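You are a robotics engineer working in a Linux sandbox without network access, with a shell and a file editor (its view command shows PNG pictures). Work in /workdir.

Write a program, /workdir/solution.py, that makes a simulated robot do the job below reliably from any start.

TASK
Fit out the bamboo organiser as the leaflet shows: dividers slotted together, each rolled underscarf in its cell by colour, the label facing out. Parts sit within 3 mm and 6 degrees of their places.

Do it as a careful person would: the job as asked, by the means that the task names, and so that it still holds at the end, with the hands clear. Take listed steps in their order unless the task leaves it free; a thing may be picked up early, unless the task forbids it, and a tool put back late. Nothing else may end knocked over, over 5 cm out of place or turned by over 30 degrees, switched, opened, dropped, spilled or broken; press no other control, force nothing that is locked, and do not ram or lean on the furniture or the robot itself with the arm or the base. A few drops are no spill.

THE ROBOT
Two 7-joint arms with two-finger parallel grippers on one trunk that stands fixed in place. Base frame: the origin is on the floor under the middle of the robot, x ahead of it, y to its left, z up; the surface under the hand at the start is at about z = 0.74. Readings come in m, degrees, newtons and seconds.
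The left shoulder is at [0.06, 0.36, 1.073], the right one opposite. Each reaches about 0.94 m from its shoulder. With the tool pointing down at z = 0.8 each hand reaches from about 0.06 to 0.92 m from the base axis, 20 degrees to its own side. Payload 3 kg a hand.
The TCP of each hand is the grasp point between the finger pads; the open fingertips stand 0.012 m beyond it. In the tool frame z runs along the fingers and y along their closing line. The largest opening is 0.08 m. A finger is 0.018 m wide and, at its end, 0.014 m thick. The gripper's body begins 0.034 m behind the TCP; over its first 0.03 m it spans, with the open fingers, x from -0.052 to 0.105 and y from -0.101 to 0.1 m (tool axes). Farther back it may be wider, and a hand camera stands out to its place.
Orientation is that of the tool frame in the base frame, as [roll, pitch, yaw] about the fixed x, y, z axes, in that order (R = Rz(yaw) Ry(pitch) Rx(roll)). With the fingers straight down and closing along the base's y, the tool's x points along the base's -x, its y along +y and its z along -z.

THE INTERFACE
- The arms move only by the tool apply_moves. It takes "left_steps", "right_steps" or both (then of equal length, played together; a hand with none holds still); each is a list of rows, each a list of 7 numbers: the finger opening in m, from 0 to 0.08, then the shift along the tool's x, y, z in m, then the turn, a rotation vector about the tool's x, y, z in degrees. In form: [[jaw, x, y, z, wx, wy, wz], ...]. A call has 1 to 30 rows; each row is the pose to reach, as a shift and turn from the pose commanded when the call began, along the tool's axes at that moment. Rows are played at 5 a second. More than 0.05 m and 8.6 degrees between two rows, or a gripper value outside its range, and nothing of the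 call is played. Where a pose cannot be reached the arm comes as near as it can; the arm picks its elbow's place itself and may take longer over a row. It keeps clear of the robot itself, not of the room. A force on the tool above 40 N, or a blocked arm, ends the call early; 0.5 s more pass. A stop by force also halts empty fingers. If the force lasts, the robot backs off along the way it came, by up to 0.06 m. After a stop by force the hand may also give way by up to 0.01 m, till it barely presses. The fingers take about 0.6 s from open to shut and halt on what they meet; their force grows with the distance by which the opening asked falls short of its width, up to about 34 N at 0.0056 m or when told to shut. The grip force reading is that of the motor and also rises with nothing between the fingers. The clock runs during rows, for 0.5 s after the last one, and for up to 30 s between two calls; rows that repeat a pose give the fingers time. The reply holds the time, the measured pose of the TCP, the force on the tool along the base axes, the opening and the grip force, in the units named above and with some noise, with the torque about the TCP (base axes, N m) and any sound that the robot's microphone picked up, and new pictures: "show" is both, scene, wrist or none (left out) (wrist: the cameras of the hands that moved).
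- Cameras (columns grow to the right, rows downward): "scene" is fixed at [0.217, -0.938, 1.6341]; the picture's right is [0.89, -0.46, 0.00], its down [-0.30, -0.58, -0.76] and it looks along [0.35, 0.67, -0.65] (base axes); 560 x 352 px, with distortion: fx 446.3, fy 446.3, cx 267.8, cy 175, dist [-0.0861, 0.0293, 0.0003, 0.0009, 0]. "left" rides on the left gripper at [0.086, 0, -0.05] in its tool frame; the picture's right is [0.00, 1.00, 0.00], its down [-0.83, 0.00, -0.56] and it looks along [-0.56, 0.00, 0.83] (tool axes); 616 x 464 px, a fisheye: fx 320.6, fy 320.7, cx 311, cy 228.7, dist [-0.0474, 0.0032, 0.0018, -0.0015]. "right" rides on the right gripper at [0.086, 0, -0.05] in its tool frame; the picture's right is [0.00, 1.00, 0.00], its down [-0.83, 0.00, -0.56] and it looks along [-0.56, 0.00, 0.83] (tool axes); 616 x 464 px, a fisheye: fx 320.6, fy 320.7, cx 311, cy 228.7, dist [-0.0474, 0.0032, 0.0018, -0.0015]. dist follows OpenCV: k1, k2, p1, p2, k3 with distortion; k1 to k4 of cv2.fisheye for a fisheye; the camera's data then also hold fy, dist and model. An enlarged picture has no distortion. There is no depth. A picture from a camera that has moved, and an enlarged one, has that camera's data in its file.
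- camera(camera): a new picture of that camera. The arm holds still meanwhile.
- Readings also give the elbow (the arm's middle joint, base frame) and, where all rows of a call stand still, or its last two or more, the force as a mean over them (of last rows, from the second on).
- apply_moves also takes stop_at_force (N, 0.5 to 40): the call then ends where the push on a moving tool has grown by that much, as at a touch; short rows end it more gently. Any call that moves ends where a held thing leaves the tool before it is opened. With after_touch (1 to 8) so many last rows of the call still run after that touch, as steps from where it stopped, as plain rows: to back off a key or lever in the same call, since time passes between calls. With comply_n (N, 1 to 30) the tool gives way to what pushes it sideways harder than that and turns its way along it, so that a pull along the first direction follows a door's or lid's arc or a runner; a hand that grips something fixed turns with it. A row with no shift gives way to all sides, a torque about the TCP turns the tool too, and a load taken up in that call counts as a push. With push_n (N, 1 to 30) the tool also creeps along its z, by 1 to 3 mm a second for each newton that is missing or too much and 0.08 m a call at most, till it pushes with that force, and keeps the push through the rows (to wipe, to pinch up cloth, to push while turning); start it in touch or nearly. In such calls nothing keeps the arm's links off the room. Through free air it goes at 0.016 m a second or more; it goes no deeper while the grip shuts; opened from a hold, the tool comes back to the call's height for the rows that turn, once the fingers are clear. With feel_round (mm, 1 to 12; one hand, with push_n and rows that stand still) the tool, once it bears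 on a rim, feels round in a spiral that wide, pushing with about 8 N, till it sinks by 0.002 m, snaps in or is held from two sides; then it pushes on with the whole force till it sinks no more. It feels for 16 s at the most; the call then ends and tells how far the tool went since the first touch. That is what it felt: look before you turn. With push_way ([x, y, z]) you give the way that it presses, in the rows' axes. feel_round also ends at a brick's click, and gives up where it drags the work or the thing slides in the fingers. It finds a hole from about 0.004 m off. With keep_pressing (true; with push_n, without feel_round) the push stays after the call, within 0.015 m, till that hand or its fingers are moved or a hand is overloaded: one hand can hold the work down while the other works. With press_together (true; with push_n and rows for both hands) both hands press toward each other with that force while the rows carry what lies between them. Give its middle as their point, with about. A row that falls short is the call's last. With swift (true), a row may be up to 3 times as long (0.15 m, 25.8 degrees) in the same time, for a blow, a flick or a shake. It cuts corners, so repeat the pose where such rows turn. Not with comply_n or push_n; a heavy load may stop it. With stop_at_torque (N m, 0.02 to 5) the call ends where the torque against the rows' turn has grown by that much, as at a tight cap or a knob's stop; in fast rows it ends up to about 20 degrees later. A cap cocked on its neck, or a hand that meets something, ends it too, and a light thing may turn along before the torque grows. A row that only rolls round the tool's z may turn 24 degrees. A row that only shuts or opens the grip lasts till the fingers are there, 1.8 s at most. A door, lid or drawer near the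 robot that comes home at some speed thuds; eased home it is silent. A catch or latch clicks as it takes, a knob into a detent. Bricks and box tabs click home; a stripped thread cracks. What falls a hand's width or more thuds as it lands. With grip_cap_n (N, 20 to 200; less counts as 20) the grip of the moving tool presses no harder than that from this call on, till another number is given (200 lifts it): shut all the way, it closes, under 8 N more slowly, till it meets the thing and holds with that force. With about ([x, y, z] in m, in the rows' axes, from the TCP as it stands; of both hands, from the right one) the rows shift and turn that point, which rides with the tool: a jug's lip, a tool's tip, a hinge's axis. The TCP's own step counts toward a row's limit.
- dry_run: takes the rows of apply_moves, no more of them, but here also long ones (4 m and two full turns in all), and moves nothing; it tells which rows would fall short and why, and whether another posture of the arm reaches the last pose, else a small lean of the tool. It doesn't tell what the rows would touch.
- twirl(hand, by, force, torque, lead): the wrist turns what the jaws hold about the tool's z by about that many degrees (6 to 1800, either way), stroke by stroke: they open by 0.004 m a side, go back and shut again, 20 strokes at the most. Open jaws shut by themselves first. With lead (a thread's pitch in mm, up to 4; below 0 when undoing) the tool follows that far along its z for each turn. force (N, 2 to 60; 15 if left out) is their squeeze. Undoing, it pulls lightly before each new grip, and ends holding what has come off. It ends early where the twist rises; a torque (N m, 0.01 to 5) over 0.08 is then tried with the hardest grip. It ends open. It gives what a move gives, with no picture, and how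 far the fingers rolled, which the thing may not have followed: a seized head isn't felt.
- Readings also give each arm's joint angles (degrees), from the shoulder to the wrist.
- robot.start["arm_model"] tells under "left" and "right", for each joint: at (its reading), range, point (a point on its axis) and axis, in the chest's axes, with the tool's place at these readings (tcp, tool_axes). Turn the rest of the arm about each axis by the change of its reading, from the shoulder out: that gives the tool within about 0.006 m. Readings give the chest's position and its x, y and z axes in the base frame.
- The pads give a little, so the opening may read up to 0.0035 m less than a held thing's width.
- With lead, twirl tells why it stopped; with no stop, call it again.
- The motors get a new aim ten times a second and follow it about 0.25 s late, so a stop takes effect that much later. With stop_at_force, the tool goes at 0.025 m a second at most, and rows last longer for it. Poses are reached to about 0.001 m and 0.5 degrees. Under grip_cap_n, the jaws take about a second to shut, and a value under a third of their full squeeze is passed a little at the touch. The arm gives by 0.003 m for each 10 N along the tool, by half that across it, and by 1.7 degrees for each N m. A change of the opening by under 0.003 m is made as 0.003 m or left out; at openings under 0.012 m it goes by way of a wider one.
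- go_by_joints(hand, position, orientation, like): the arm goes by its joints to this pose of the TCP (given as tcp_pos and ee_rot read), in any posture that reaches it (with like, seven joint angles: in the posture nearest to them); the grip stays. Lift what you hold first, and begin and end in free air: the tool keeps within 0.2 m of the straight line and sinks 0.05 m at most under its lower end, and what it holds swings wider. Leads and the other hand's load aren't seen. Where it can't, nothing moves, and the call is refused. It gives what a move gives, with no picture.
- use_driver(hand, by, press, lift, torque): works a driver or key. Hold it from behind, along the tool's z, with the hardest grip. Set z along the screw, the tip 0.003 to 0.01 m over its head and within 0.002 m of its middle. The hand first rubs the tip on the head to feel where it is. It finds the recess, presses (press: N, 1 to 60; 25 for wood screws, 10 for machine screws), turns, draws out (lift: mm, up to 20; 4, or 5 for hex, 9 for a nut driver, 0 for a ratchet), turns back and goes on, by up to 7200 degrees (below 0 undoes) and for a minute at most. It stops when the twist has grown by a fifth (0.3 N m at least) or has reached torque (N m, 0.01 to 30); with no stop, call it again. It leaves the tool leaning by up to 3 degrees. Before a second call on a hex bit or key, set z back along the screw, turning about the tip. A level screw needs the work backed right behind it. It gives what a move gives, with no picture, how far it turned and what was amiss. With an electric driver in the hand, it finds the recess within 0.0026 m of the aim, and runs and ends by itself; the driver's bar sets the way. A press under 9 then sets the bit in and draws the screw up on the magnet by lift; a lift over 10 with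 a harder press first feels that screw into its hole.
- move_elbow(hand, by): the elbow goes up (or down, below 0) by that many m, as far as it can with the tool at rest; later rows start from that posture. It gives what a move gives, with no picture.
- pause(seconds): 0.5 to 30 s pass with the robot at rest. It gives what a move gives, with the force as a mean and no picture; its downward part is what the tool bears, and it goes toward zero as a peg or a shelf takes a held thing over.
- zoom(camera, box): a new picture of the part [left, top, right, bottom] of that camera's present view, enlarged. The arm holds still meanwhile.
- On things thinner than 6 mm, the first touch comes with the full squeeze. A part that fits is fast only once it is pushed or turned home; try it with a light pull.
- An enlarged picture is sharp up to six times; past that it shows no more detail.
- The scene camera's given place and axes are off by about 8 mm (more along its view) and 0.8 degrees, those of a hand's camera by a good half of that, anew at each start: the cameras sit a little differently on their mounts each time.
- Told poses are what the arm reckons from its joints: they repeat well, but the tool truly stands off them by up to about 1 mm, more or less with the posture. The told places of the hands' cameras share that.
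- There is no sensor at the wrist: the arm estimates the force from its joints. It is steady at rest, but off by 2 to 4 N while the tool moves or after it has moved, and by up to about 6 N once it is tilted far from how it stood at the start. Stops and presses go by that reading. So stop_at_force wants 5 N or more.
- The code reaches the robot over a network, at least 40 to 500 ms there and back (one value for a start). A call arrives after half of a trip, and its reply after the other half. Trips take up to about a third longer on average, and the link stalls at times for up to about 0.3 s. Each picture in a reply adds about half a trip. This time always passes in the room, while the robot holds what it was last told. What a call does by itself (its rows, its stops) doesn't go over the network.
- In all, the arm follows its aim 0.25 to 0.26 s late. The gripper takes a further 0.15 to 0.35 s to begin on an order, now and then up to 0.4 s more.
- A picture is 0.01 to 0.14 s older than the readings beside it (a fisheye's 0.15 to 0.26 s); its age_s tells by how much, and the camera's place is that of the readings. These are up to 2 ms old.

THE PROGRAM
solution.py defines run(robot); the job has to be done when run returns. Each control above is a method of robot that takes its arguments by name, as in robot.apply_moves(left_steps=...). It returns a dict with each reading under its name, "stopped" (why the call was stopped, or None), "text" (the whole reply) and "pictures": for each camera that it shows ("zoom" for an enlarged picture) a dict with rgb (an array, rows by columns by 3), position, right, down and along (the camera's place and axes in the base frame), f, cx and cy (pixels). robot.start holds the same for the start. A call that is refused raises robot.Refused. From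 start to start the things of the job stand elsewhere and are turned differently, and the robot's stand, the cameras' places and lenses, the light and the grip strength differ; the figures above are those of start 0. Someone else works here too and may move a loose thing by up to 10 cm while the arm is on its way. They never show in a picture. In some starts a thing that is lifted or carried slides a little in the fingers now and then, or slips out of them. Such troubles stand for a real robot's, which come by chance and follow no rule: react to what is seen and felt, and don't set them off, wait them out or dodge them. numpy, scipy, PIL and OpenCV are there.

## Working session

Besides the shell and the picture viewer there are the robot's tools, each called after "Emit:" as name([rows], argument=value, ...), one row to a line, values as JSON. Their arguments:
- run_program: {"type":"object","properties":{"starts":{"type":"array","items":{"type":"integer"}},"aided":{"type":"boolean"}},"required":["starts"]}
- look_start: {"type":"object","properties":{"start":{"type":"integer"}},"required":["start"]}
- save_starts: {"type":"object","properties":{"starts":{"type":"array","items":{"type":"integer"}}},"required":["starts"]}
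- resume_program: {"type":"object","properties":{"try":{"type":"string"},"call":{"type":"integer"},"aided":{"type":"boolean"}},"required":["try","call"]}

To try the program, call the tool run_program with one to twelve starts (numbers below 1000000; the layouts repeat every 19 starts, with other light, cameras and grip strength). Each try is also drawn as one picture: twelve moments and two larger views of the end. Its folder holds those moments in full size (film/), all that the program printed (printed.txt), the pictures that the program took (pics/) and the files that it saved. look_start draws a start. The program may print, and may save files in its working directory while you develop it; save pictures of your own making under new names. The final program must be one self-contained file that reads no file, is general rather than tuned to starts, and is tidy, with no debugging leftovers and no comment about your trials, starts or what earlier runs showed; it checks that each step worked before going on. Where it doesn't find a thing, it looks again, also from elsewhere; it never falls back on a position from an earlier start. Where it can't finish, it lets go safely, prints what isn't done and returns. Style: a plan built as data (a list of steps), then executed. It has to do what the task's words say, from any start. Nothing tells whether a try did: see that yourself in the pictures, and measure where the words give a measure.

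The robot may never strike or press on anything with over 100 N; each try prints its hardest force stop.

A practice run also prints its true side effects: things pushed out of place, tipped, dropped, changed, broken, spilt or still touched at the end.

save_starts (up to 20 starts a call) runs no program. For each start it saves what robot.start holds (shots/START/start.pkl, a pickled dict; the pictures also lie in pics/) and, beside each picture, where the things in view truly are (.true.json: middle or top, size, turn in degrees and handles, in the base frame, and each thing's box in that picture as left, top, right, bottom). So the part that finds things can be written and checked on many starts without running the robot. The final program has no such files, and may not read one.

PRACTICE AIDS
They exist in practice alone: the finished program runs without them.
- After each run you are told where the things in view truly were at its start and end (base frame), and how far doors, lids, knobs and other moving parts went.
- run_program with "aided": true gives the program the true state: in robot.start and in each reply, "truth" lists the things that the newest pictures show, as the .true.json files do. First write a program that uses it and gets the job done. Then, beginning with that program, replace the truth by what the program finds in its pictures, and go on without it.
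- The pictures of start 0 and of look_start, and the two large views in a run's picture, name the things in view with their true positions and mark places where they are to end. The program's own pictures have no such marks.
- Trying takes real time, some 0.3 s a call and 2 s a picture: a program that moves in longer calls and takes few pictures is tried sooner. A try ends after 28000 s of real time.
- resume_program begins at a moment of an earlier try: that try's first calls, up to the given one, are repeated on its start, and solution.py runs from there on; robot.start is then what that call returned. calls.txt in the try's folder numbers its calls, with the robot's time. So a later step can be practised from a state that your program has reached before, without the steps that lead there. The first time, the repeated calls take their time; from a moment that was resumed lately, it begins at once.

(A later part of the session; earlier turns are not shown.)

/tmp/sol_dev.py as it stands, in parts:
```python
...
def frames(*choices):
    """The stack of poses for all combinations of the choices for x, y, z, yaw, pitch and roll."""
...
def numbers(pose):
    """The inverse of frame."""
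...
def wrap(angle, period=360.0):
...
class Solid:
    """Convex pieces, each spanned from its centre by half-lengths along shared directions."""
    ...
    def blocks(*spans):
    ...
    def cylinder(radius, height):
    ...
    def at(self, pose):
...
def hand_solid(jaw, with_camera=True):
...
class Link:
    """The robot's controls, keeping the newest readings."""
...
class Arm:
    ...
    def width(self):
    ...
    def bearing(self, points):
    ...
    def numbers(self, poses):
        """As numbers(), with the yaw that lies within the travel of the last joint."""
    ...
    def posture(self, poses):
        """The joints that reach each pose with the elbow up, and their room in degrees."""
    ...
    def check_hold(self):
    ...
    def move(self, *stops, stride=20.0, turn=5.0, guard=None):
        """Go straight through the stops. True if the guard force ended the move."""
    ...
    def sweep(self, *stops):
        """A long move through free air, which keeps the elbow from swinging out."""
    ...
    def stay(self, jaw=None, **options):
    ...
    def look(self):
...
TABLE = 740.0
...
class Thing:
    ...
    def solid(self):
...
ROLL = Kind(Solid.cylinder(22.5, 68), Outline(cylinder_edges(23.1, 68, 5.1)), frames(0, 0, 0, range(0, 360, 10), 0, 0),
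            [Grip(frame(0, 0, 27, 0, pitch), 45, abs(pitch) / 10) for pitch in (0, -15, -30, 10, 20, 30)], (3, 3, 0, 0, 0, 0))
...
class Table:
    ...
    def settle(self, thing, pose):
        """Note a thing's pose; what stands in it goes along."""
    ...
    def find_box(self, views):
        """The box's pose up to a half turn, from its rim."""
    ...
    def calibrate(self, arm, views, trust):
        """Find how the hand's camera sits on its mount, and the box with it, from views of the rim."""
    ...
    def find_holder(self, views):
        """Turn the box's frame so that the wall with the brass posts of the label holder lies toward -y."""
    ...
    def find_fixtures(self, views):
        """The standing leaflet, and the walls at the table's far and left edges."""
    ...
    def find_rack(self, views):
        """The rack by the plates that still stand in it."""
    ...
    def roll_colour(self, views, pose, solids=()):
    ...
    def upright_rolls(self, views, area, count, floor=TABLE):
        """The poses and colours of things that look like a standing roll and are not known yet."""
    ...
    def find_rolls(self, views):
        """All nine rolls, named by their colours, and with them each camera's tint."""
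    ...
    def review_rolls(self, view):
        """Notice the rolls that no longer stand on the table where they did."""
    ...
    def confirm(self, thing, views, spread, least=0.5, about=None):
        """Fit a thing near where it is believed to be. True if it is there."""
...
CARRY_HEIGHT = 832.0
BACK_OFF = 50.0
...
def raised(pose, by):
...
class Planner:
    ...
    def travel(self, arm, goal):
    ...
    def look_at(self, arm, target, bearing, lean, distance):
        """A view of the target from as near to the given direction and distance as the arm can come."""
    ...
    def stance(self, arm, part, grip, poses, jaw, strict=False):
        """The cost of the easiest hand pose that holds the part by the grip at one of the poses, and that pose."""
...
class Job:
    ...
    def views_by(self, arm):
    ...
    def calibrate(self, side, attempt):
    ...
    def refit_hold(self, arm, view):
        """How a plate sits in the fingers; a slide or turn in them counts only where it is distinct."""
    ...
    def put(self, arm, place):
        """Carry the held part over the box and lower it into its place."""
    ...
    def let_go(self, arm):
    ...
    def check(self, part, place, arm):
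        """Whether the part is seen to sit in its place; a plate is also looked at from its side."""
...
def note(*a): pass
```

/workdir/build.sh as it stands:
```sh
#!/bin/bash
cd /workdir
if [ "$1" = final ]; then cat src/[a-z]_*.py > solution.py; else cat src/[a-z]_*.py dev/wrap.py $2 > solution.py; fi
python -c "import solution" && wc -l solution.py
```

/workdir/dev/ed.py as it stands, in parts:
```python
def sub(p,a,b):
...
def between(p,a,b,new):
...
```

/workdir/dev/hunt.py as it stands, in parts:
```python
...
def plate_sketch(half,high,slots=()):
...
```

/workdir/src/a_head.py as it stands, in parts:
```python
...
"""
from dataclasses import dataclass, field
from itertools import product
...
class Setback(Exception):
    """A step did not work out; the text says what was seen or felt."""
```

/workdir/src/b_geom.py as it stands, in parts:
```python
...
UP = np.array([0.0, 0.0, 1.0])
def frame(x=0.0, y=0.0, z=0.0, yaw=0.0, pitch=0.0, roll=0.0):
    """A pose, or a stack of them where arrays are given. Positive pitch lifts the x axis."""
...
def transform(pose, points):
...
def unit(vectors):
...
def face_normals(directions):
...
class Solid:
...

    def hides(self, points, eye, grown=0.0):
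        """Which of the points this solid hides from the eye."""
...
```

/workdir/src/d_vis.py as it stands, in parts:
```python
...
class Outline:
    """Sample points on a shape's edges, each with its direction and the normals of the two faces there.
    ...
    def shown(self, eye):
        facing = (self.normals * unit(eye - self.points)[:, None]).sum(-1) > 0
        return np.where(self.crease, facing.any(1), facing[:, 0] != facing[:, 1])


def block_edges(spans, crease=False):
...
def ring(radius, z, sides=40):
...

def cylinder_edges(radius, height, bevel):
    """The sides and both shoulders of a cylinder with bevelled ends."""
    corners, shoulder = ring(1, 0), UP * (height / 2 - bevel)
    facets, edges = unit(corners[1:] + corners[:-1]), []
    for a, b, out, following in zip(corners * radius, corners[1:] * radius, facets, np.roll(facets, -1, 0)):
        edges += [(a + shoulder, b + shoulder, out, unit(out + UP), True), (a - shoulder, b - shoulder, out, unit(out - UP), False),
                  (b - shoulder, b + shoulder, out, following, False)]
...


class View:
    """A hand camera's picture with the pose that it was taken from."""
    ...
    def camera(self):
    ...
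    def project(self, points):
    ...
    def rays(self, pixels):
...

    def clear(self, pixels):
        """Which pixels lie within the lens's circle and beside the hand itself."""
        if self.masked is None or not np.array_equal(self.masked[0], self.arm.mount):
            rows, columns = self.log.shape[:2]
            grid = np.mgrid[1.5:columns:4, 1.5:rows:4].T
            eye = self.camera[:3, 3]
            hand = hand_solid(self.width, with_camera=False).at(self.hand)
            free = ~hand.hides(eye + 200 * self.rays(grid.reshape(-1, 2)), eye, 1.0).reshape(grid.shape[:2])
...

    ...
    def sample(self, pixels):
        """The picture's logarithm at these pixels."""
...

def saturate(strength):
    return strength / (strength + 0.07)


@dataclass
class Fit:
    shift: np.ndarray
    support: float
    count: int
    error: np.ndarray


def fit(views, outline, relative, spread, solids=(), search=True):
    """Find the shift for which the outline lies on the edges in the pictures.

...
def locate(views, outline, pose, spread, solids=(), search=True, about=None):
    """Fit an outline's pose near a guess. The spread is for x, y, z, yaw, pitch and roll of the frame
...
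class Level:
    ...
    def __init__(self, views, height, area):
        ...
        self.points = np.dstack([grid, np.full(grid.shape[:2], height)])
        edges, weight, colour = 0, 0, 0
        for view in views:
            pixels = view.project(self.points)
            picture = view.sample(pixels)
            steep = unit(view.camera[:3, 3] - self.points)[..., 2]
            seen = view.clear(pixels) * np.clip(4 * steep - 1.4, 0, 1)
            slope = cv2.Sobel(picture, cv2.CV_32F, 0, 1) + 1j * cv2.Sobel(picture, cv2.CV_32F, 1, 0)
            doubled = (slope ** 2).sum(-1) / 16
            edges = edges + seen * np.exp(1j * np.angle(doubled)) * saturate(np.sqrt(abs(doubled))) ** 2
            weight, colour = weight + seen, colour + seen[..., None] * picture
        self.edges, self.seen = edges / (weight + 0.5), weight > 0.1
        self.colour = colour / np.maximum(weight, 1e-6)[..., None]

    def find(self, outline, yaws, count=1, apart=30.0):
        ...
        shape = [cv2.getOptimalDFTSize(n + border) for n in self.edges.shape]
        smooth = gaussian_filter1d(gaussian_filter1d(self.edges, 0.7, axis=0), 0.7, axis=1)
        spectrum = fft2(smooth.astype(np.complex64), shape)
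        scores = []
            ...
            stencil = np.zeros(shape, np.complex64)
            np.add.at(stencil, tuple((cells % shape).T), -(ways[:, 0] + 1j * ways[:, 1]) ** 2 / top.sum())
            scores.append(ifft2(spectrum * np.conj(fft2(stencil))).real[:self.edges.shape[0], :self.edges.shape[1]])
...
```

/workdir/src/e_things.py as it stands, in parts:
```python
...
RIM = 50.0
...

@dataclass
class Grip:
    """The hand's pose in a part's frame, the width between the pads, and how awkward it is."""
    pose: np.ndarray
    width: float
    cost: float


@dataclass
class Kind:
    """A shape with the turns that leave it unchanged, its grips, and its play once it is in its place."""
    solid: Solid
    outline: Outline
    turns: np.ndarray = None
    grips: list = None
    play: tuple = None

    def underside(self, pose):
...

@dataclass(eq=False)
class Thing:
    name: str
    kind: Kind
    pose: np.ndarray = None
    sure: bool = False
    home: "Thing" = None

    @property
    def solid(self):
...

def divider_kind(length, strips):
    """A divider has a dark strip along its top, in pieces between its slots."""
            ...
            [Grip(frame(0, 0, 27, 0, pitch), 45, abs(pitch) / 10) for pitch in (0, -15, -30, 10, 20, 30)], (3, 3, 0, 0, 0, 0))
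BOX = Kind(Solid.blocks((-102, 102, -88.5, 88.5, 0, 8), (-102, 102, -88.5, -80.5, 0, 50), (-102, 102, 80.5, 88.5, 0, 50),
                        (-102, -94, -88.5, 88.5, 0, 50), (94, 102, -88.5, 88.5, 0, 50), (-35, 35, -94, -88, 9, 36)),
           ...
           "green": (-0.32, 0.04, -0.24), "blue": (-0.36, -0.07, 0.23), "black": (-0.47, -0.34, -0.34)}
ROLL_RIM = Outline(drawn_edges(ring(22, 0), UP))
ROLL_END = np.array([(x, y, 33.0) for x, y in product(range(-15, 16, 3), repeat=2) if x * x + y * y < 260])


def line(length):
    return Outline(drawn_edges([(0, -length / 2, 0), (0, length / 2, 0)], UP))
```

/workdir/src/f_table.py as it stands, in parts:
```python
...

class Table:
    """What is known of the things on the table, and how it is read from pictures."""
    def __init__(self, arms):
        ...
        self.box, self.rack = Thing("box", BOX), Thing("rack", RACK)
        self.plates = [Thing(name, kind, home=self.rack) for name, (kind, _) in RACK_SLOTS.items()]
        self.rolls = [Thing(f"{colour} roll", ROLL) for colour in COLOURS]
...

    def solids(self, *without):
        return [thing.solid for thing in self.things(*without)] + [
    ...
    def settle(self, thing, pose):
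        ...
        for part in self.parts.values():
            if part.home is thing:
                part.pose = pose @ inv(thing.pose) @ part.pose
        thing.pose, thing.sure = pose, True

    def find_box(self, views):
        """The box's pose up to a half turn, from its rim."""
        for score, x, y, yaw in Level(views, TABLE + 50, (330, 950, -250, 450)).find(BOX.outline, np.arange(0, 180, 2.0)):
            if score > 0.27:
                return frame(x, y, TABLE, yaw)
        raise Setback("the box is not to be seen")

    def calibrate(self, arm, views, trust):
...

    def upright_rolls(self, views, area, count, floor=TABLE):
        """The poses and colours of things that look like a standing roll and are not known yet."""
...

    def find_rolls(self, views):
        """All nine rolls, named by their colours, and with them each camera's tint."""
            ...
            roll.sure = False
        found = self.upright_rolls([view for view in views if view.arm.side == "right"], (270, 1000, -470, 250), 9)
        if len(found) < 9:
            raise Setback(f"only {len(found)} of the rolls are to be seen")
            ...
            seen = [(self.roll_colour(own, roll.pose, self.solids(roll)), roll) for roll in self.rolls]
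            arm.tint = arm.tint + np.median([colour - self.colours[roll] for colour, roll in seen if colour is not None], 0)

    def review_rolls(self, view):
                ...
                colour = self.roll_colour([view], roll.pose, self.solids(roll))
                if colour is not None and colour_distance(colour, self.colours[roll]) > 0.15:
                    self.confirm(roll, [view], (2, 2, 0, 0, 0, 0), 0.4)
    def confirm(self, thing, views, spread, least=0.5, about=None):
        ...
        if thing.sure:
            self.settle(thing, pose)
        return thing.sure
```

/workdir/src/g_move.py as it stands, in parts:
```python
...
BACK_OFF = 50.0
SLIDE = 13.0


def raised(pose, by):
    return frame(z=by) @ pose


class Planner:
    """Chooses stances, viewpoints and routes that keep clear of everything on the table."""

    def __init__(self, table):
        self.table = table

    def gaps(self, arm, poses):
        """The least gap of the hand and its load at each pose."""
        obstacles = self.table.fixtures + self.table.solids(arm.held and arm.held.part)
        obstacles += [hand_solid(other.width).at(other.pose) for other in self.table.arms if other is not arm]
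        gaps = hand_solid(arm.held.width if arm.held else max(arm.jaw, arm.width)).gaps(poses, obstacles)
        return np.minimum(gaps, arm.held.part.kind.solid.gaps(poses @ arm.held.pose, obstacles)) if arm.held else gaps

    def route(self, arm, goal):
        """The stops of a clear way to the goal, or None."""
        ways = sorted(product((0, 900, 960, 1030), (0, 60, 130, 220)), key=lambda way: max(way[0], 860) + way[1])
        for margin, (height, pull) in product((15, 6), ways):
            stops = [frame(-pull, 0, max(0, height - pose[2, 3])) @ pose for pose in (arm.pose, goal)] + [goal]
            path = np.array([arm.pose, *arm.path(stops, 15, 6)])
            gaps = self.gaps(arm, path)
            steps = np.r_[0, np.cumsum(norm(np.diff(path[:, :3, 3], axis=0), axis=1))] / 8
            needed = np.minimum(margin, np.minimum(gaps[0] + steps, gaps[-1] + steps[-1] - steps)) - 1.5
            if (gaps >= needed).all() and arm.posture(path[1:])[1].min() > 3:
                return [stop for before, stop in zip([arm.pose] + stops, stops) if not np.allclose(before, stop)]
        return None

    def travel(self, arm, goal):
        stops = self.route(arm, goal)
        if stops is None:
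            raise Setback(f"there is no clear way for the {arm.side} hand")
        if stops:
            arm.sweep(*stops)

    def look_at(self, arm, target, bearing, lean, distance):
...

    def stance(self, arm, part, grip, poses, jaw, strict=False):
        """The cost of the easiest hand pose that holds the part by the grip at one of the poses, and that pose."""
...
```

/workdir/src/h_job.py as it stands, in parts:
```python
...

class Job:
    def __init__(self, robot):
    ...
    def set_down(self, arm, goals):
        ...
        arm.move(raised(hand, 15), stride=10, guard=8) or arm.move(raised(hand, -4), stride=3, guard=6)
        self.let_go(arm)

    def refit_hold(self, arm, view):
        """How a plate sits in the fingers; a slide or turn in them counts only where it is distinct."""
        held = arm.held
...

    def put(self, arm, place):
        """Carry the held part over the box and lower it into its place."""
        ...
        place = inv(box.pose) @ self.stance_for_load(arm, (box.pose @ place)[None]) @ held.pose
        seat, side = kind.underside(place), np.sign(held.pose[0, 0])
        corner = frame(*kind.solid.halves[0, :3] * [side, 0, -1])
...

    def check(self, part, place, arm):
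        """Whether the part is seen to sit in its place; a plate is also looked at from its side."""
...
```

```bash
cd /workdir; cp -r src /tmp/src_ctx5; cat dev/ed.py; mv src/h_job.py src/i_job.py; mv src/g_move.py src/h_move.py; mv src/f_table.py src/g_table.py
cat > src/f_search.py <<'E'
# ---------------------------------------------------------------- looking for a strayed part

class Sighting:
    """A view with its edges, and with how far each line of sight goes before it meets something known."""

    def __init__(self, view, solids):
        self.view, self.eye = view, view.camera[:3, 3]
        grid = view.grid()
        depth = np.min([solid.entry(self.eye, view.rays(grid.reshape(-1, 2)), 1.5) for solid in solids], 0)
        self.depth = depth.reshape(grid.shape[:2]) * np.where(view.clear(grid), 1, -1)
        self.edges = smoothed(edge_field(view.log), 2.0)

    def read(self, points):
        """The pixels of the points, whether they are in sight, and the edges there."""
        pixels = self.view.project(points)
        columns, rows = np.rint(pixels).astype(int).clip(0, np.array(self.edges.shape[::-1]) - 1).T
        return pixels, norm(points - self.eye, axis=1) < self.depth[rows // 4, columns // 4], self.edges[rows, columns]


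class Search:
    """Tries very many poses of a part against a few views of the place where it was last known."""

    TRIALS = 30000

    def __init__(self, part, views, solids):
        self.part, self.kind, self.views, self.solids = part, part.kind, views, solids
        self.sightings = [Sighting(view, solids) for view in views]
        self.random = np.random.default_rng(0)

    def unlikeness(self, points):
        """How far the colours seen at the points are from that of the part's marks."""
        total, count = 0.18, 0.7
        for sighting in self.sightings:
            pixels, seen, _ = sighting.read(points)
            distances = colour_distance(sighting.view.sample(pixels) - sighting.view.arm.tint, self.part.colour)
            total, count = total + seen * np.minimum(distances, 0.5), count + seen
        return total / count

    def score(self, poses):
        """How well each pose lays the part's sketch on edges and its marks on their colour."""
        sketch, total, count = self.kind.sketch, 0, 0
        points, ways = transform(poses, sketch.points), sketch.ways @ np.swapaxes(poses[:, :3, :3], 1, 2)
        for sighting in self.sightings:
            shown = sketch.shown(transform(inv(poses), sighting.eye[None]))
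            pixels, seen, edges = sighting.read(points[shown])
            way = unit(sighting.view.project(points[shown] + ways[shown]) - pixels) @ [1, -1j]
            owners = np.nonzero(shown)[0]
            total = total + np.bincount(owners, seen * (edges * way ** 2).real, len(poses))
            count = count + np.bincount(owners, 0.5 + 0.5 * seen, len(poses))
        marks = self.unlikeness(transform(poses, self.kind.marks).reshape(-1, 3)).reshape(len(poses), -1)
        return total / count * np.exp(-marks.mean(1) / 0.2)

    def roll_trials(self, points):
        count = len(points)
        pitch = np.where(self.random.random(count) < 0.6, self.random.choice([0, 90], count), self.random.uniform(0, 90, count))
        return frame(*points.T, self.random.uniform(0, 360, count), pitch)

    def plate_trials(self, points):
        """Poses whose top edge runs through points at which the edges of all views agree on one direction."""
        planes = 0
        for sighting in self.sightings:
            pixels, seen, edges = sighting.read(points)
            onward = sighting.view.rays(pixels + np.c_[np.cos(np.angle(edges) / 2), np.sin(np.angle(edges) / 2)])
            normals = unit(np.cross(points - sighting.eye, onward))
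            planes = planes + np.sqrt(seen * abs(edges))[:, None, None] * normals[:, :, None] * normals[:, None]
        values, vectors = np.linalg.eigh(planes)
        chosen = np.repeat(np.argsort(60 * values[:, 0] - values.sum(1))[:self.TRIALS // 10], 10)
        x, y, z = vectors[chosen, :, 0].T
        along, turn = self.random.uniform(-1, 1, (2, len(chosen)))
        edge = frame(*points[chosen].T, np.degrees(np.arctan2(y, x)), np.degrees(np.arcsin(z)), 120 * turn)
        return edge @ frame(along * self.kind.solid.halves[0, 0], 0, -self.kind.solid.halves[0, 2])

    def find(self, middle):
        """The part's pose, at rest within 170 mm of the middle, or None."""
        round_part = self.kind is ROLL
        points = self.random.uniform([-170, -170, 20 * round_part], [170, 170, 125], (20 * self.TRIALS, 3)) + [*middle, TABLE]
        points = points[np.argsort(self.unlikeness(points))]
        poses = self.roll_trials(points[:self.TRIALS]) if round_part else self.plate_trials(points[:2 * self.TRIALS])
        poses = np.concatenate([poses, frame(z=-np.arange(120.0)) @ self.part.pose])
        spread = np.array([5, 5, 5, 0, 12, 12] if round_part else [14, 2.5, 2.5, 2, 2, 20])
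        for size in (1, 1, 0.7, 0.5, 0.3, 0.2):
            scores = np.concatenate([self.score(batch) for batch in np.array_split(poses, 10)])
            order = np.argsort(-scores)[:1500]
            gaps = self.kind.solid.gaps(poses[order], self.solids)
            order = order[abs(gaps - 2) < 4 + 8 * size]
            cells = np.rint(np.c_[poses[order, :3, 3] / (4 + 8 * size), poses[order, :3, 2]])
            order = order[np.sort(np.unique(cells, axis=0, return_index=True)[1])[:60]]
            if not len(order):
                return None
            best = poses[order]
            changes = size * spread * self.random.standard_normal((60 * len(best), 6))
            poses = np.concatenate([best, np.repeat(best, 60, 0) @ frame(*changes.T)])
        found = []
        for pose, score in zip(best[:12], scores[order]):
            for size in (0.4, 0.16):
                pose, result = locate(self.views, self.kind.outline, pose, size * spread, self.solids[1:], about=pose)
            if result.support > 0.5 and score > 0.1 and -2.5 < self.kind.solid.gaps(pose[None], self.solids)[0] < 8:
                found.append((result.support * score, pose))
        return max(found, key=lambda pair: pair[0])[1] if found else None


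E
cd dev; cat > /tmp/e1.py <<'E'
from ed import *
between('b_geom.py','    def hides(self, points, eye, grown=0.0):','\n\n# ---', '') if False else None
s=open('/workdir/src/b_geom.py').read()
i=s.index('    def hides(')
s=s[:i]+'''    def entry(self, eye, rays, grown=0.0):
        """At which multiple of each ray from the eye this solid begins; infinite where the ray misses it."""
        axes = face_normals(self.directions).T
        half = self.halves @ abs(self.directions @ axes) + grown
        start, way = (eye - self.centres) @ axes, (rays @ axes)[:, None] + 1e-9
        ends = (-half - start) / way, (half - start) / way
        enter = np.minimum(*ends).max(-1).clip(0)
        return np.where(enter < np.maximum(*ends).min(-1), enter, np.inf).min(1)

    def hides(self, points, eye, grown=0.0):
        return self.entry(eye, points - eye, grown) < 1


'''
open('/workdir/src/b_geom.py','w').write(s)
sub('d_vis.py','''        facing = (self.normals * unit(eye - self.points)[:, None]).sum(-1) > 0
        return np.where(self.crease, facing.any(1), facing[:, 0] != facing[:, 1])''','''        first, second = ((normals * (eye - self.points)).sum(-1) > 0 for normals in np.swapaxes(self.normals, 0, 1))
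        return np.where(self.crease, first | second, first != second)''')
sub('d_vis.py','''def cylinder_edges(radius, height, bevel):
    """The sides and both shoulders of a cylinder with bevelled ends."""
    corners, shoulder = ring(1, 0), UP * (height / 2 - bevel)''','''def cylinder_edges(radius, height, bevel, sides, crease):
    """The sides and both shoulders of a cylinder with bevelled ends; the upper one may be a crease."""
    corners, shoulder = ring(1, 0, sides), UP * (height / 2 - bevel)''')
sub('d_vis.py','unit(out + UP), True)','unit(out + UP), crease)')
sub('d_vis.py','''    def clear(self, pixels):
        """Which pixels lie within the lens's circle and beside the hand itself."""
        if self.masked is None or not np.array_equal(self.masked[0], self.arm.mount):
            rows, columns = self.log.shape[:2]
            grid = np.mgrid[1.5:columns:4, 1.5:rows:4].T
            eye = self.camera[:3, 3]
''','''    def grid(self):
        """The middles of the picture's blocks of four by four pixels."""
        return np.mgrid[1.5:self.log.shape[1]:4, 1.5:self.log.shape[0]:4].T

    def clear(self, pixels):
        """Which pixels lie within the lens's circle and beside the hand itself."""
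        if self.masked is None or not np.array_equal(self.masked[0], self.arm.mount):
            grid, eye = self.grid(), self.camera[:3, 3]
''')
sub('d_vis.py','''    return strength / (strength + 0.07)
''','''    return strength / (strength + 0.07)


def edge_field(picture):
    """Each pixel's edge as a complex number: its strength, at twice its angle from the rows toward the columns."""
    slope = cv2.Sobel(picture, cv2.CV_32F, 1, 0) + 1j * cv2.Sobel(picture, cv2.CV_32F, 0, 1)
    doubled = -(slope ** 2).sum(-1) / 16
    return np.exp(1j * np.angle(doubled)) * saturate(np.sqrt(abs(doubled))) ** 2


def smoothed(picture, width):
    return gaussian_filter1d(gaussian_filter1d(picture, width, axis=0), width, axis=1)
''')
sub('d_vis.py','''        edges, weight, colour = 0, 0, 0
        for view in views:
            pixels = view.project(self.points)
            picture = view.sample(pixels)
            steep = unit(view.camera[:3, 3] - self.points)[..., 2]
            seen = view.clear(pixels) * np.clip(4 * steep - 1.4, 0, 1)
            slope = cv2.Sobel(picture, cv2.CV_32F, 0, 1) + 1j * cv2.Sobel(picture, cv2.CV_32F, 1, 0)
            doubled = (slope ** 2).sum(-1) / 16
            edges = edges + seen * np.exp(1j * np.angle(doubled)) * saturate(np.sqrt(abs(doubled))) ** 2
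            weight, colour = weight + seen, colour + seen[..., None] * picture
        self.edges, self.seen = edges / (weight + 0.5), weight > 0.1
        self.colour = colour / np.maximum(weight, 1e-6)[..., None]
''','''        edges, weight = 0, 0.5
        for view in views:
            pixels = view.project(self.points)
            steep = unit(view.camera[:3, 3] - self.points)[..., 2]
            seen = view.clear(pixels) * np.clip(4 * steep - 1.4, 0, 1)
            edges, weight = edges + seen * edge_field(view.sample(pixels)), weight + seen
        self.edges = smoothed(edges / weight, 0.7)
''')
sub('d_vis.py','''        smooth = gaussian_filter1d(gaussian_filter1d(self.edges, 0.7, axis=0), 0.7, axis=1)
        spectrum = fft2(smooth.astype(np.complex64), shape)''','''        spectrum = fft2(self.edges.astype(np.complex64), shape)''')
sub('d_vis.py','-(ways[:, 0] + 1j * ways[:, 1]) ** 2 / top.sum())','(ways[:, 1] + 1j * ways[:, 0]) ** 2 / top.sum())')
E
python /tmp/e1.py 2>&1 || PYTHONPATH=. python /tmp/e1.py; grep -n "\.colour\b\|\.seen\b" ../src/*.py
```

```text
def sub(p,a,b):
    p='/workdir/src/'+p; s=open(p).read(); assert s.count(a)==1,(p,a,s.count(a)); open(p,'w').write(s.replace(a,b))
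def between(p,a,b,new):
    p='/workdir/src/'+p; s=open(p).read(); i=s.index(a); j=s.index(b,i+1) if b else len(s); open(p,'w').write(s[:i]+new+s[j:])
Traceback (most recent call last):
  File "/tmp/e1.py", line 1, in <module>
    from ed import *
ModuleNotFoundError: No module named 'ed'
../src/f_search.py:35:            distances = colour_distance(sighting.view.sample(pixels) - sighting.view.arm.tint, self.part.colour)
```

```bash
cd /workdir/dev; cat > /tmp/e2.py <<'E'
from ed import *
sub('e_things.py','''    """The hand's pose in a part's frame, the width between the pads, and how awkward it is."""
    pose: np.ndarray
    width: float
    cost: float
''','''    """The hand's pose in a part's frame, the width between the pads, how awkward it is, and how much
    deeper the fingertips feel for what the part lies on."""
    pose: np.ndarray
    width: float
    cost: float = 0.0
    deeper: float = 0.0
''')
sub('e_things.py','''    """A shape with the turns that leave it unchanged, its grips, and its play once it is in its place."""
    solid: Solid
    outline: Outline
    turns: np.ndarray = None
    grips: list = None
    play: tuple = None
''','''    """A shape. That of a part also has a coarse sketch, marks that show its colour, the turns that leave it
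    unchanged, its grips, and its play once it is in its place."""
    solid: Solid
    outline: Outline
    sketch: Outline = None
    marks: np.ndarray = None
    turns: np.ndarray = None
    grips: list = None
    play: tuple = None
''')
sub('e_things.py','''    kind: Kind
    pose: np.ndarray = None
    sure: bool = False
    home: "Thing" = None
''','''    kind: Kind
    colour: tuple = None
    home: "Thing" = None
    pose: np.ndarray = None
    sure: bool = False
''')
between('e_things.py','def divider_kind(','BOX = Kind(','''def plate_sketch(half_length, half_height, slots=()):
    corners = [(i * half_length, 0, j * half_height) for i, j in ((1, 1), (-1, 1), (-1, -1), (1, -1), (1, 1))]
    lines = [*zip(corners, corners[1:]), *(((x, 0, 0), (x, 0, z)) for x, z in slots)]
    return Outline([(a, b, (0, 1, 0), (0, -1, 0), True) for a, b in lines], 9.0)


def divider_kind(length, strips, slots):
    """A divider has a dark strip along its top. It is taken by its faces, or by its edges where it lies flat."""
    half = length / 2
    edges = [edge for edge in block_edges((-half, half, -2, 2, -15, 18)) if edge[0][0] == edge[1][0] and edge[0][2] < 0]
    edges += [edge for edge in block_edges((5 - half, half - 5, -2, 2, -20, 18)) if edge[0][0] != edge[1][0] and edge[0][2] < 0]
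    for start, end in strips:
        edges += block_edges((start, end, -2.07, 2.07, 18, 20))
    marks = np.array([(x, 0, 19) for start, end in strips for x in np.arange(start + 5, end, 15)])
    grips = [Grip(frame(78 - half + aside, 0, 15, 0, pitch), 4, abs(pitch) / 5 + aside / 10)
             for aside in (0, 55) for pitch in (0, -10, -20, 10)]
    grips += [Grip(frame(x, 12.5 * side, roll=-90 * side), 40, 5, 7) for x in (-60, -15, 15, 60) for side in (-1, 1)]
    return Kind(Solid.blocks((-half, half, -2, 2, -20, 20)), Outline(edges, 3.0), plate_sketch(half, 20, slots), marks,
                frames(0, 0, 0, (0, 180), 0, 0), grips, (0.4, 0.7, 4, 0.4, 3, 0))


LONG = divider_kind(187, [(-93.2, -36.3), (-27.7, 27.7), (36.3, 93.2)], [(-32, 20), (32, 20)])
SHORT = divider_kind(160, [(-79.7, 79.7)], [(-27.5, -20), (27.5, -20)])
LABEL = Kind(Solid.blocks((-30, 30, -0.75, 0.75, -23, 23)), Outline(block_edges((-30, 30, -0.75, 0.75, -23, 23), True), 2.0),
             plate_sketch(30, 23), np.array(list(product((-24, -8, 8, 24), [0], (-17, 17)))), frames(0, 0, 0, 0, 0, 0),
             [Grip(frame(yaw=yaw) @ frame(29.5, 0, 24), 1.5) for yaw in (0, 180)], (1.5, 1, 4, 1, 5, 3))
ROLL = Kind(Solid.cylinder(22.5, 68), Outline(cylinder_edges(23.1, 68, 5.1, 40, True)),
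            Outline(cylinder_edges(23.5, 68, 3, 12, False), 14.0), np.array(list(product((-9, 9), (-9, 9), (-22, 22)))),
            frames(0, 0, 0, range(0, 360, 10), 0, (0, 180)),
            [*(Grip(frame(0, 0, 27, 0, pitch), 45, abs(pitch) / 10) for pitch in (0, -15, -30, 10, 20, 30, 45)),
             Grip(frame(pitch=90), 45)], (3, 3, 0, 0, 0, 0))
''')
sub('e_things.py','''ROLL_RIM = Outline(''','''STRIP_COLOUR, CARD_COLOUR = (-0.95, -1.0, -1.1), (0.3, 0.35, 0.25)
ROLL_RIM = Outline(''')
sub('e_things.py','''x * x + y * y < 260])
''','''x * x + y * y < 260])

LEAFLET = {"second long divider": frame(0, 27.5, 28), "first long divider": frame(0, -27.5, 28),
           "second short divider": frame(32, 0, 28, 90), "first short divider": frame(-32, 0, 28, 90),
           **{f"{colour} roll": frame(x, y, 42)
              for y, row in ((55, ("green", "blue", "black")), (0, ("pink", "red", "purple")), (-55, ("white", "tan", "brown")))
              for x, colour in zip((-64, 0, 64), row)},
           "label": frame(0, -90.3, 35)}
''')

# ---- table
between('g_table.py','        self.plates = [Thing(','    def solids(','''        self.plates = [Thing(name, kind, CARD_COLOUR if kind is LABEL else STRIP_COLOUR, self.rack)
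                       for name, (kind, _) in RACK_SLOTS.items()]
        self.rolls = [Thing(f"{name} roll", ROLL, colour) for name, colour in COLOURS.items()]
        self.parts = {part.name: part for part in self.plates + self.rolls}

    def holder(self, part):
        return next((arm for arm in self.arms if arm.held and arm.held.part is part), None)

    def things(self, *without, sure=True):
        """The things that are in no hand and are known to stand where they were last seen, or else are not."""
        return [thing for thing in (self.box, self.rack, *self.parts.values())
                if thing.sure == sure and thing not in without and not self.holder(thing)]

''')
sub('g_table.py','''    def find_box(self, views):
        """The box's pose up to a half turn, from its rim."""
        for score, x, y, yaw in Level(views, TABLE + 50, (330, 950, -250, 450)).find(BOX.outline, np.arange(0, 180, 2.0)):
            if score > 0.27:
                return frame(x, y, TABLE, yaw)
        raise Setback("the box is not to be seen")
''','''    def find_box(self, views, facing=0.0):
        """The box by its rim, which leaves a half turn open."""
        level = Level(views, TABLE + RIM, (250, 1000, -300, 500))
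        for score, x, y, yaw in level.find(BOX.outline, facing + np.arange(-90, 90, 2.0)):
            if score > 0.27:
                return self.settle(self.box, frame(x, y, TABLE, yaw))
        raise Setback("the box is not to be seen")
''')
between('g_table.py','    def upright_rolls(','    def find_rolls(','''    def upright_rolls(self, views):
        """The poses and colours of the things that look most like standing rolls."""
        found, taken = [], self.fixtures[1:] + self.solids()
        for _, x, y, _ in Level(views, TABLE + 64, (270, 1000, -470, 250)).find(ROLL_RIM, [0], 30, 18):
            pose = frame(x, y, TABLE + 34)
            if len(found) < len(self.rolls) and ROLL.solid.gaps(pose[None], taken)[0] > -10:
                pose, result = locate(views, ROLL.outline, pose, (2, 2, 0, 0, 0, 0), taken)
                colour = self.roll_colour(views, pose)
                if result.support > 0.42 and colour is not None:
                    found.append((pose, colour))
                    taken.append(ROLL.solid.at(pose))
        return found

''')
sub('g_table.py','''        found = self.upright_rolls([view for view in views if view.arm.side == "right"], (270, 1000, -470, 250), 9)
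        if len(found) < 9:''','''        found = self.upright_rolls([view for view in views if view.arm.side == "right"])
        if len(found) < len(self.rolls):''')
sub('g_table.py','colour - self.colours[roll] for','colour - roll.colour for')
sub('g_table.py','colour_distance(colour, self.colours[roll])','colour_distance(colour, roll.colour)')
sub('g_table.py','''            self.settle(thing, pose)
        return thing.sure
''','''            self.settle(thing, pose)
        return thing.sure

    def sits(self, part, views):
        """Whether the part is seen to sit in its place."""
        goal = self.box.pose @ LEAFLET[part.name]
        pose, result = locate(views, part.kind.outline, goal, part.kind.play, self.solids(part), about=goal)
        error = numbers(inv(goal) @ pose)
        note("check", part.name, round(result.support, 2), result.count, error.round(1))
        part.sure = result.support > 0.35 and norm(error[:2]) < 2.2 and abs(error[2]) < 4.5 and abs(error[3:]).max() < 5
        part.pose, part.home = (pose, self.box) if part.sure else (part.pose, None)
        return part.sure

    def find_again(self, thing, views, middle):
        """Look for a thing in views of the table round the middle. True if it is found."""
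        with suppress(Setback):
            if thing is self.box:
                self.find_box(views, numbers(thing.pose)[3])
            elif thing.home is self.rack:
                self.find_rack(views)
        if thing is self.box:
            return self.confirm(thing, views, (3, 3, 0.3, 1.5, 0, 0))
        if thing.home is self.rack and self.confirm(thing, views, (1.5, 0.5, 0.3, 0.5, 0, 0)):
            return True
        thing.home = None
        if norm((thing.pose - self.box.pose @ LEAFLET[thing.name])[:2, 3]) < 30:
            if self.confirm(self.box, views, BOX_CREEP) and self.sits(thing, views):
                return True
        pose = Search(thing, views, self.fixtures[:2] + self.solids(thing)).find(middle)
        if pose is None:
            return False
        if thing.kind in (ROLL, LABEL):
            pose = max(pose @ frames(0, 0, 0, (0, 180), 0, (0, 180)), key=lambda alike: (alike * thing.pose)[:3, :3].sum())
        self.settle(thing, pose)
        if pose[2, 2] > 0.997 and abs(thing.kind.underside(pose) - TABLE) < 4:
            thing.pose = frame(*pose[:2, 3], TABLE - thing.kind.underside(frame()), numbers(pose)[3])
            self.confirm(thing, views, (1, 1, 0, 0.5, 0, 0), 0.4)
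        note("found", thing.name, numbers(thing.pose).round(1), thing.sure)
        return thing.sure
''')
sub('g_table.py','''class Table:''','''BOX_CREEP = (1.5, 1.5, 0.3, 0.6, 0, 0)


class Table:''')
sub('g_table.py','''            if part.home is thing:
''','''            if part.home is thing and part.pose is not None:
''') if False else None
sub('a_head.py','from dataclasses import','from contextlib import contextmanager, suppress\nfrom dataclasses import')
sub('e_things.py','''@dataclass
class Kind:''','''@dataclass(eq=False)
class Kind:''')

# ---- planner
between('h_move.py','    def stance(',None,'''    def stance(self, arm, part, grip, poses, opened, others=()):
        """The cost of the easiest hand pose that holds the part by the grip at one of the poses, and that pose."""
        poses = (poses[:, None] @ part.kind.turns).reshape(-1, 4, 4)
        hands = poses @ grip.pose
        level = hands[:, 2, 2] > 0.5
        if not level.any():
            return np.inf, None
        poses, hands = poses[level], hands[level]
        lift = max(0, CARRY_HEIGHT - part.kind.underside(poses[0]))
        stages = np.concatenate([hands, hands @ frame(z=BACK_OFF / 2), hands @ frame(z=BACK_OFF), raised(hands, lift)])
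        obstacles = [*self.table.fixtures, *self.table.solids(part), *others]
        gaps = hand_solid(grip.width + opened).gaps(stages, obstacles).reshape(4, -1).min(0)
        across = -hands[:, 1, 3] * np.sign(arm.rest[1, 3])
        room, fits = np.full(len(hands), -1.0), (gaps > 1) & (across < 280) & (hands[:, 1, 3] > -500)
        if fits.any():
            room[fits] = arm.posture(stages[np.tile(fits, 4)])[1].reshape(4, -1).min(0)
        twist = abs(arm.numbers(hands)[:, 3] - arm.bearing(hands[:, :3, 3]))
        costs = 25 / np.maximum(gaps - 0.5, 0.5) + 35 / np.maximum(room - 3.5, 0.5) + twist / 200
        costs += np.interp(across, (130, 245, 280), (0, 6, 30))
        costs[room <= 4] = np.inf
        return costs.min() + grip.cost, hands[costs.argmin()]

    def holds(self, part, pose, opened, arms):
        """The ways in which these arms can hold the part at the pose."""
        ways = [Way(*self.stance(arm, part, grip, pose[None], opened), arm, grip) for arm, grip in product(arms, part.kind.grips)]
        return [way for way in ways if way.cost < np.inf]

    def to_poses(self, part, start, poses, then, further_cost=0.0):
        cost, hand = self.stance(start.arm, part, start.grip, poses, RELEASE)
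        return Way(start.cost + cost + further_cost, hand, start.arm, start.grip, then)

    def to_other_hand(self, part, start, end):
        """The hands meet in the air, each leaning to its own side."""
        side = np.sign(start.arm.rest[1, 3])
        hands = frames((520, 620), 0, 1000, 0, 0, -45 * side)[:, None] @ frames(0, 0, 0, (0, 180), 0, 0)
        hands = hands.reshape(-1, 4, 4)
        ways = [Way(np.inf)]
        for hand, room in zip(hands, start.arm.posture(hands)[1]):
            if room > 8:
                giver = hand_solid(start.grip.width + APPROACH).at(hand)
                cost, _ = self.stance(end.arm, part, end.grip, (hand @ inv(start.grip.pose))[None], APPROACH, [giver])
                ways.append(Way(start.cost + cost + 35 / room + end.cost, hand, start.arm, start.grip, end))
        return cheapest(ways)

    def way(self, part, goal):
        """The best next leg for a part: straight to the goal, over to the other hand, or to a free spot."""
        holder = self.table.holder(part)
        starts = [Way(0.0, holder.pose, holder, holder.held.grip)] if holder else self.holds(part, part.pose, APPROACH, self.table.arms)
        best = cheapest(self.to_poses(part, start, goal[None], "goal") for start in starts)
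        if best.cost > 2 * DETOUR and part.kind is not LABEL and (ends := self.holds(part, goal, RELEASE, self.table.arms)):
            if part.kind is not ROLL:
                best = cheapest([best, *(self.to_other_hand(part, start, end) for start, end in product(starts, ends)
                                         if start.grip.width > end.grip.width and start.arm is not end.arm)])
            for legs, turned in enumerate((frame(), frame(roll=90)), 1):
                further_cost = cheapest(ends).cost + DETOUR * legs ** 2
                if best.cost > further_cost + cheapest(starts).cost:
                    spots = self.free_spots(part, turned)
                    best = cheapest([best, *(self.to_poses(part, start, spots, "spot", further_cost) for start in starts)])
        if best.cost == np.inf:
            raise Setback(f"neither hand can bring the {part.name} to its place")
        return best

    def free_spots(self, part, turned):
        """The handiest poses for the part on the free table between the arms."""
        poses = frames(range(400, 681, 40), range(-200, 241, 40), TABLE - part.kind.underside(turned), 0, 0, 0) @ turned
        gaps = part.kind.solid.gaps(poses, self.table.fixtures[1:] + self.table.solids(part), 70)
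        order = np.argsort(norm(poses[:, :2, 3] - [500, 0], axis=1) / 6 - gaps)
        return poses[order[gaps[order] > 20][:6]]

    @contextmanager
    def keeping_above(self, height):
        """Meanwhile, routes keep over this height, whatever may stand on the table."""
        self.ceiling = [Solid.blocks((150, 1400, -1200, 900, TABLE, height))]
        try:
            yield
        finally:
            self.ceiling = []


''')
sub('h_move.py','''        self.table = table
''','''        self.table, self.ceiling = table, []
''')
sub('h_move.py','obstacles = self.table.fixtures + self.table.solids(arm.held','obstacles = self.table.fixtures + self.ceiling + self.table.solids(arm.held')
sub('h_move.py','''SLIDE = 13.0
''','''APPROACH, RELEASE = 16.0, 10.0
DETOUR = 10.0
''')
sub('h_move.py','''class Planner:''','''@dataclass
class Way:
    """An arm and grip for a part, and the hand's pose at the end of a leg. That ends at the "goal", at a
    free "spot", or in the air, from where another way goes on."""
    cost: float
    hand: np.ndarray = None
    arm: Arm = None
    grip: Grip = None
    then: "str | Way" = None


def cheapest(ways):
    return min(ways, key=lambda way: way.cost, default=Way(np.inf))


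class Planner:''')
sub('e_things.py','''    pose: np.ndarray
    width: float


def plate''','''    pose: np.ndarray
    width: float

    @property
    def grip(self):
        return Grip(inv(self.pose), self.width)


def plate''')

# ---- job
between('i_job.py','class Job:','    def refit_hold(','''SLIDE = 13.0
LABEL_DROP = 14.0


class Job:
    def __init__(self, robot):
        link = Link(robot)
        self.left, self.right = self.arms = Arm(link, "left"), Arm(link, "right")
        self.table = Table(self.arms)
        self.planner = Planner(self.table)
        self.fresh_views = [View(robot.start["pictures"][arm.side], arm) for arm in self.arms]
        self.surveys = 0

    def use(self, arm):
        """Send the other arm out of the way."""
        for other in self.arms:
            if other is not arm and norm(other.pose - other.rest) > 10:
                self.planner.travel(other, other.rest)
        return arm

    def survey(self):
        """Find all things and how the cameras sit. Each new survey looks from other places."""
        table, again = self.table, self.surveys
        views, self.fresh_views, self.surveys = self.fresh_views, [], again + 1
        for thing in table.things():
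            thing.sure = False
        with self.planner.keeping_above(CARRY_HEIGHT):
            for arm, spots in ((self.right, [(400, -260), (680, -260), (660, -40), (400, -40)]), (self.left, [(540, 110), (560, 330)])):
                self.use(arm)
                for x, y in spots:
                    arm.sweep(frame(x - 25 * again, y - 20 * again, 1025 + 15 * again))
                    views.append(arm.look())
            table.find_box(views_by(self.left, views))
            table.find_fixtures(views)
            middle, yaw = transform(table.box.pose, [0, 0, RIM]), numbers(table.box.pose)[3] + 20 * again
            for arm, trust, wishes in ((self.left, 20, [(yaw + 90, 36, 220), (yaw - 90, 36, 220), (yaw, 6, 200), (yaw + 180, 14, 190)]),
                                       (self.right, 1, [(-30, 20, 200), (30, 36, 230), (120, 10, 200)])):
                for wish in sorted(wishes, key=lambda wish: arm.numbers(frame(*middle, wish[0]))[3]):
                    views += self.planner.look_at(self.use(arm), middle, *wish)
                table.calibrate(arm, views_by(arm, views), trust)
        table.find_fixtures(views)
        table.find_rolls(views)
        table.find_rack(views_by(self.left, views))
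        table.find_holder(views)

    def look_round(self, middle):
        """Views of a spot on the table from four sides, by the nearer hand."""
        arm, target = self.right if middle[1] < 80 else self.left, np.r_[middle, TABLE + 20]
        with self.planner.keeping_above(CARRY_HEIGHT + 35):
            views = [view for turn, lean in ((0, 8), (80, 28), (-80, 28), (0, 34))
                     for view in self.planner.look_at(self.use(arm), target, arm.bearing(target) + turn, lean, 240)]
        for view in views:
            self.table.review_rolls(view)
        return views

    def search(self, thing):
        """Look for a thing where it was last known, then round about."""
        middles = thing.pose[:2, 3] + np.vstack([[0, 0], ring(200, 0, 6)[:6, :2]])
        for middle in middles.clip((380, -380), (820, 400)):
            views = self.look_round(middle)
            if len(views) > 2 and self.table.find_again(thing, views, middle):
                return
        raise Setback(f"the {thing.name} is nowhere to be seen")

    def take(self, part, arm, grip):
        """Take the part up from where it stands, or out of the other hand."""
        giver = self.table.holder(part)
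        others = [hand_solid(giver.width + APPROACH).at(giver.pose)] if giver else []
        arm.jaw = grip.width + APPROACH
        for _ in range(3):
            cost, hand = self.planner.stance(arm, part, grip, part.pose[None], APPROACH, others)
            if cost == np.inf:
                raise Setback(f"there is no room to take the {part.name}")
            self.planner.travel(arm, hand @ frame(z=BACK_OFF))
            view, before = arm.look(), part.pose
            self.table.review_rolls(view)
            spread, about = ((3, 2, 0.5, 3, 1, 2), before) if giver else ((2.5, 2.5, 0.3, 1, 0, 0), None)
            if not (part.sure and self.table.confirm(part, [view], spread, 0.4, about)):
                raise Setback(f"the {part.name} is not where it was")
            if norm((part.pose - before)[:3, 3]) < 3:
                break
        hand = part.pose @ inv(before) @ hand if part.kind is not ROLL else frame(*(part.pose - before)[:3, 3]) @ hand
        if not self.close_on(arm, hand, grip):
            arm.stay(grip.width + APPROACH)
            arm.move(hand @ frame(z=BACK_OFF), stride=10)
            part.sure = bool(giver)
            raise Setback(f"the fingers did not get hold of the {part.name}")
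        in_hand = inv(arm.pose) @ hand @ inv(grip.pose)
        in_hand[1, 3] = 0
        if giver:
            self.let_go(giver)
        arm.held, part.home = Hold(part, in_hand, grip.width), None
        if not giver:
            arm.move(raised(arm.pose, CARRY_HEIGHT - part.kind.underside(part.pose)), stride=12)

    def close_on(self, arm, hand, grip):
        """Bring the open fingers to the hand's pose and shut them. True if they meet the grip's width."""
        if arm.move(hand @ frame(z=BACK_OFF * 0.7), hand @ frame(z=grip.deeper / 2), stride=5, guard=8):
            return False
        if grip.deeper:
            arm.move(hand @ frame(z=-grip.deeper), stride=1, guard=7)
        arm.stay(0)
        return abs(arm.width - grip.width) < min(3.5, grip.width / 2)

    def sight(self, arm):
        """Take a picture and see in it whether the box and the rolls still stand where they did."""
        view = arm.look()
        self.table.review_rolls(view)
        if not self.table.confirm(self.table.box, [view], BOX_CREEP):
            raise Setback("the box is not where it was")
        return view

    def hand_over(self, giver, hand, onward):
        held = giver.held
        self.planner.travel(giver, hand)
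        held.part.pose, held.part.sure = giver.pose @ held.pose, True
        self.take(held.part, onward.arm, onward.grip)

    def set_down(self, arm, hand):
        """Lower what the hand holds onto the table."""
        part, pose = arm.held.part, hand @ arm.held.pose
        self.planner.travel(arm, raised(hand, CARRY_HEIGHT - TABLE))
        self.table.review_rolls(arm.look())
        if arm.move(raised(hand, 15), stride=10, guard=8):
            raise Setback(f"something is in the way of the {part.name}")
        arm.move(raised(hand, -5), stride=2, guard=7)
        self.let_go(arm)
        self.table.settle(part, pose)

''')
between('i_job.py','    def put(','        seat, side','''    def put(self, arm, hand):
        """Carry the held part over the box and lower it into its place, which it has at that pose of the hand."""
        held, box = arm.held, self.table.box
        kind, place = held.part.kind, inv(box.pose) @ hand @ held.pose
''')
sub('i_job.py','''                self.let_go(arm)
                held.part.home = box
                return
''','''                return self.let_go(arm)
''')
between('i_job.py','    def check(',None,'''    def check(self, part, arm):
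        """Look whether the part sits in its place; a plate is also looked at from its side."""
        table, views = self.table, [arm.look()]
        if part.kind is not ROLL:
            goal = table.box.pose @ LEAFLET[part.name]
            facing = numbers(goal)[3] + 90
            if part.kind is not LABEL:
                facing = min(facing, facing + 180, key=lambda yaw: abs(wrap(yaw - arm.bearing(goal[:3, 3]))))
            views += self.planner.look_at(arm, goal[:3, 3], facing, 30, 170)
        part.sure = False
        if not (table.confirm(table.box, views, BOX_CREEP) and table.sits(part, views)):
            raise Setback(f"the {part.name} is not seen to sit in its place")

    def fit_in(self, name):
        """Bring a part into its place, leg by leg, from wherever it is."""
        table, part = self.table, self.table.parts[name]
        for _ in range(8):
            for stray in table.things(sure=False):
                self.search(stray)
            if part.home is table.box:
                return
            way = self.planner.way(part, raised(table.box.pose @ LEAFLET[name], LABEL_DROP * (part.kind is LABEL)))
            arm = self.use(way.arm)
            if not arm.held:
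                self.take(part, arm, way.grip)
            elif way.then == "goal":
                self.put(arm, way.hand)
                self.check(part, arm)
            elif way.then == "spot":
                self.set_down(arm, way.hand)
            else:
                self.hand_over(arm, way.hand, way.then)
        raise Setback(f"the {name} comes no nearer to its place")

    def inspect(self):
        """Look the whole box over, and fit again what does not sit in its place."""
        table = self.table
        views = self.look_round(table.box.pose[:2, 3])
        if table.confirm(table.box, views, BOX_CREEP):
            for part in table.things(table.box, table.rack):
                table.sits(part, views)
        for name in LEAFLET:
            self.fit_in(name)

    def clear_hands(self):
        self.use(None)

    def withdraw(self):
        """Lift the hands straight up from among the things."""
        for arm in self.arms:
            arm.check_hold()
            if arm.pose[2, 3] < 895:
                arm.move(raised(arm.pose, 900 - arm.pose[2, 3]), stride=8)

    def give_up(self):
        """Set down what a hand still holds, on a free spot if it can be reached, and clear the hands."""
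        for arm in self.arms:
            with suppress(Setback):
                self.withdraw()
                if arm.held:
                    part, turned = arm.held.part, arm.pose @ arm.held.pose
                    turned[:3, 3] = 0
                    cost, hand = self.planner.stance(arm, part, arm.held.grip, self.planner.free_spots(part, turned), RELEASE)
                    if cost < np.inf:
                        self.set_down(self.use(arm), hand)
            with suppress(Setback):
                if arm.held:
                    arm.move(raised(arm.pose, TABLE - arm.held.part.kind.underside(arm.pose @ arm.held.pose)), stride=4, guard=8)
                    self.let_go(arm)
        with suppress(Setback):
            self.clear_hands()


@dataclass
class Step:
    name: str
    action: callable
    arguments: tuple = ()
    attempts: int = 3


PLAN = [Step("survey the table", Job.survey),
        *(Step(f"fit the {name}", Job.fit_in, (name,), 6) for name in LEAFLET),
        Step("inspect the organiser", Job.inspect),
        Step("clear the hands", Job.clear_hands)]


def carry_out(job, step):
    """True if the step worked in one of its attempts."""
    for attempt in range(step.attempts):
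        try:
            if attempt:
                job.withdraw()
            step.action(job, *step.arguments)
            return True
        except Setback as setback:
            print(f"{step.name}: {setback}")
    return False


def run(robot):
    job = Job(robot)
    for index, step in enumerate(PLAN):
        if not carry_out(job, step):
            job.give_up()
            print("Not done:", "; ".join(step.name for step in PLAN[index:]))
            return
    print("All parts are seen to sit in their places.")
''')
sub('d_vis.py','''def saturate(''','''def views_by(arm, views):
    return [view for view in views if view.arm is arm]


def saturate(''')
E
PYTHONPATH=. python /tmp/e2.py; cd ..; ./build.sh dev
```

```text
1569 solution.py
```

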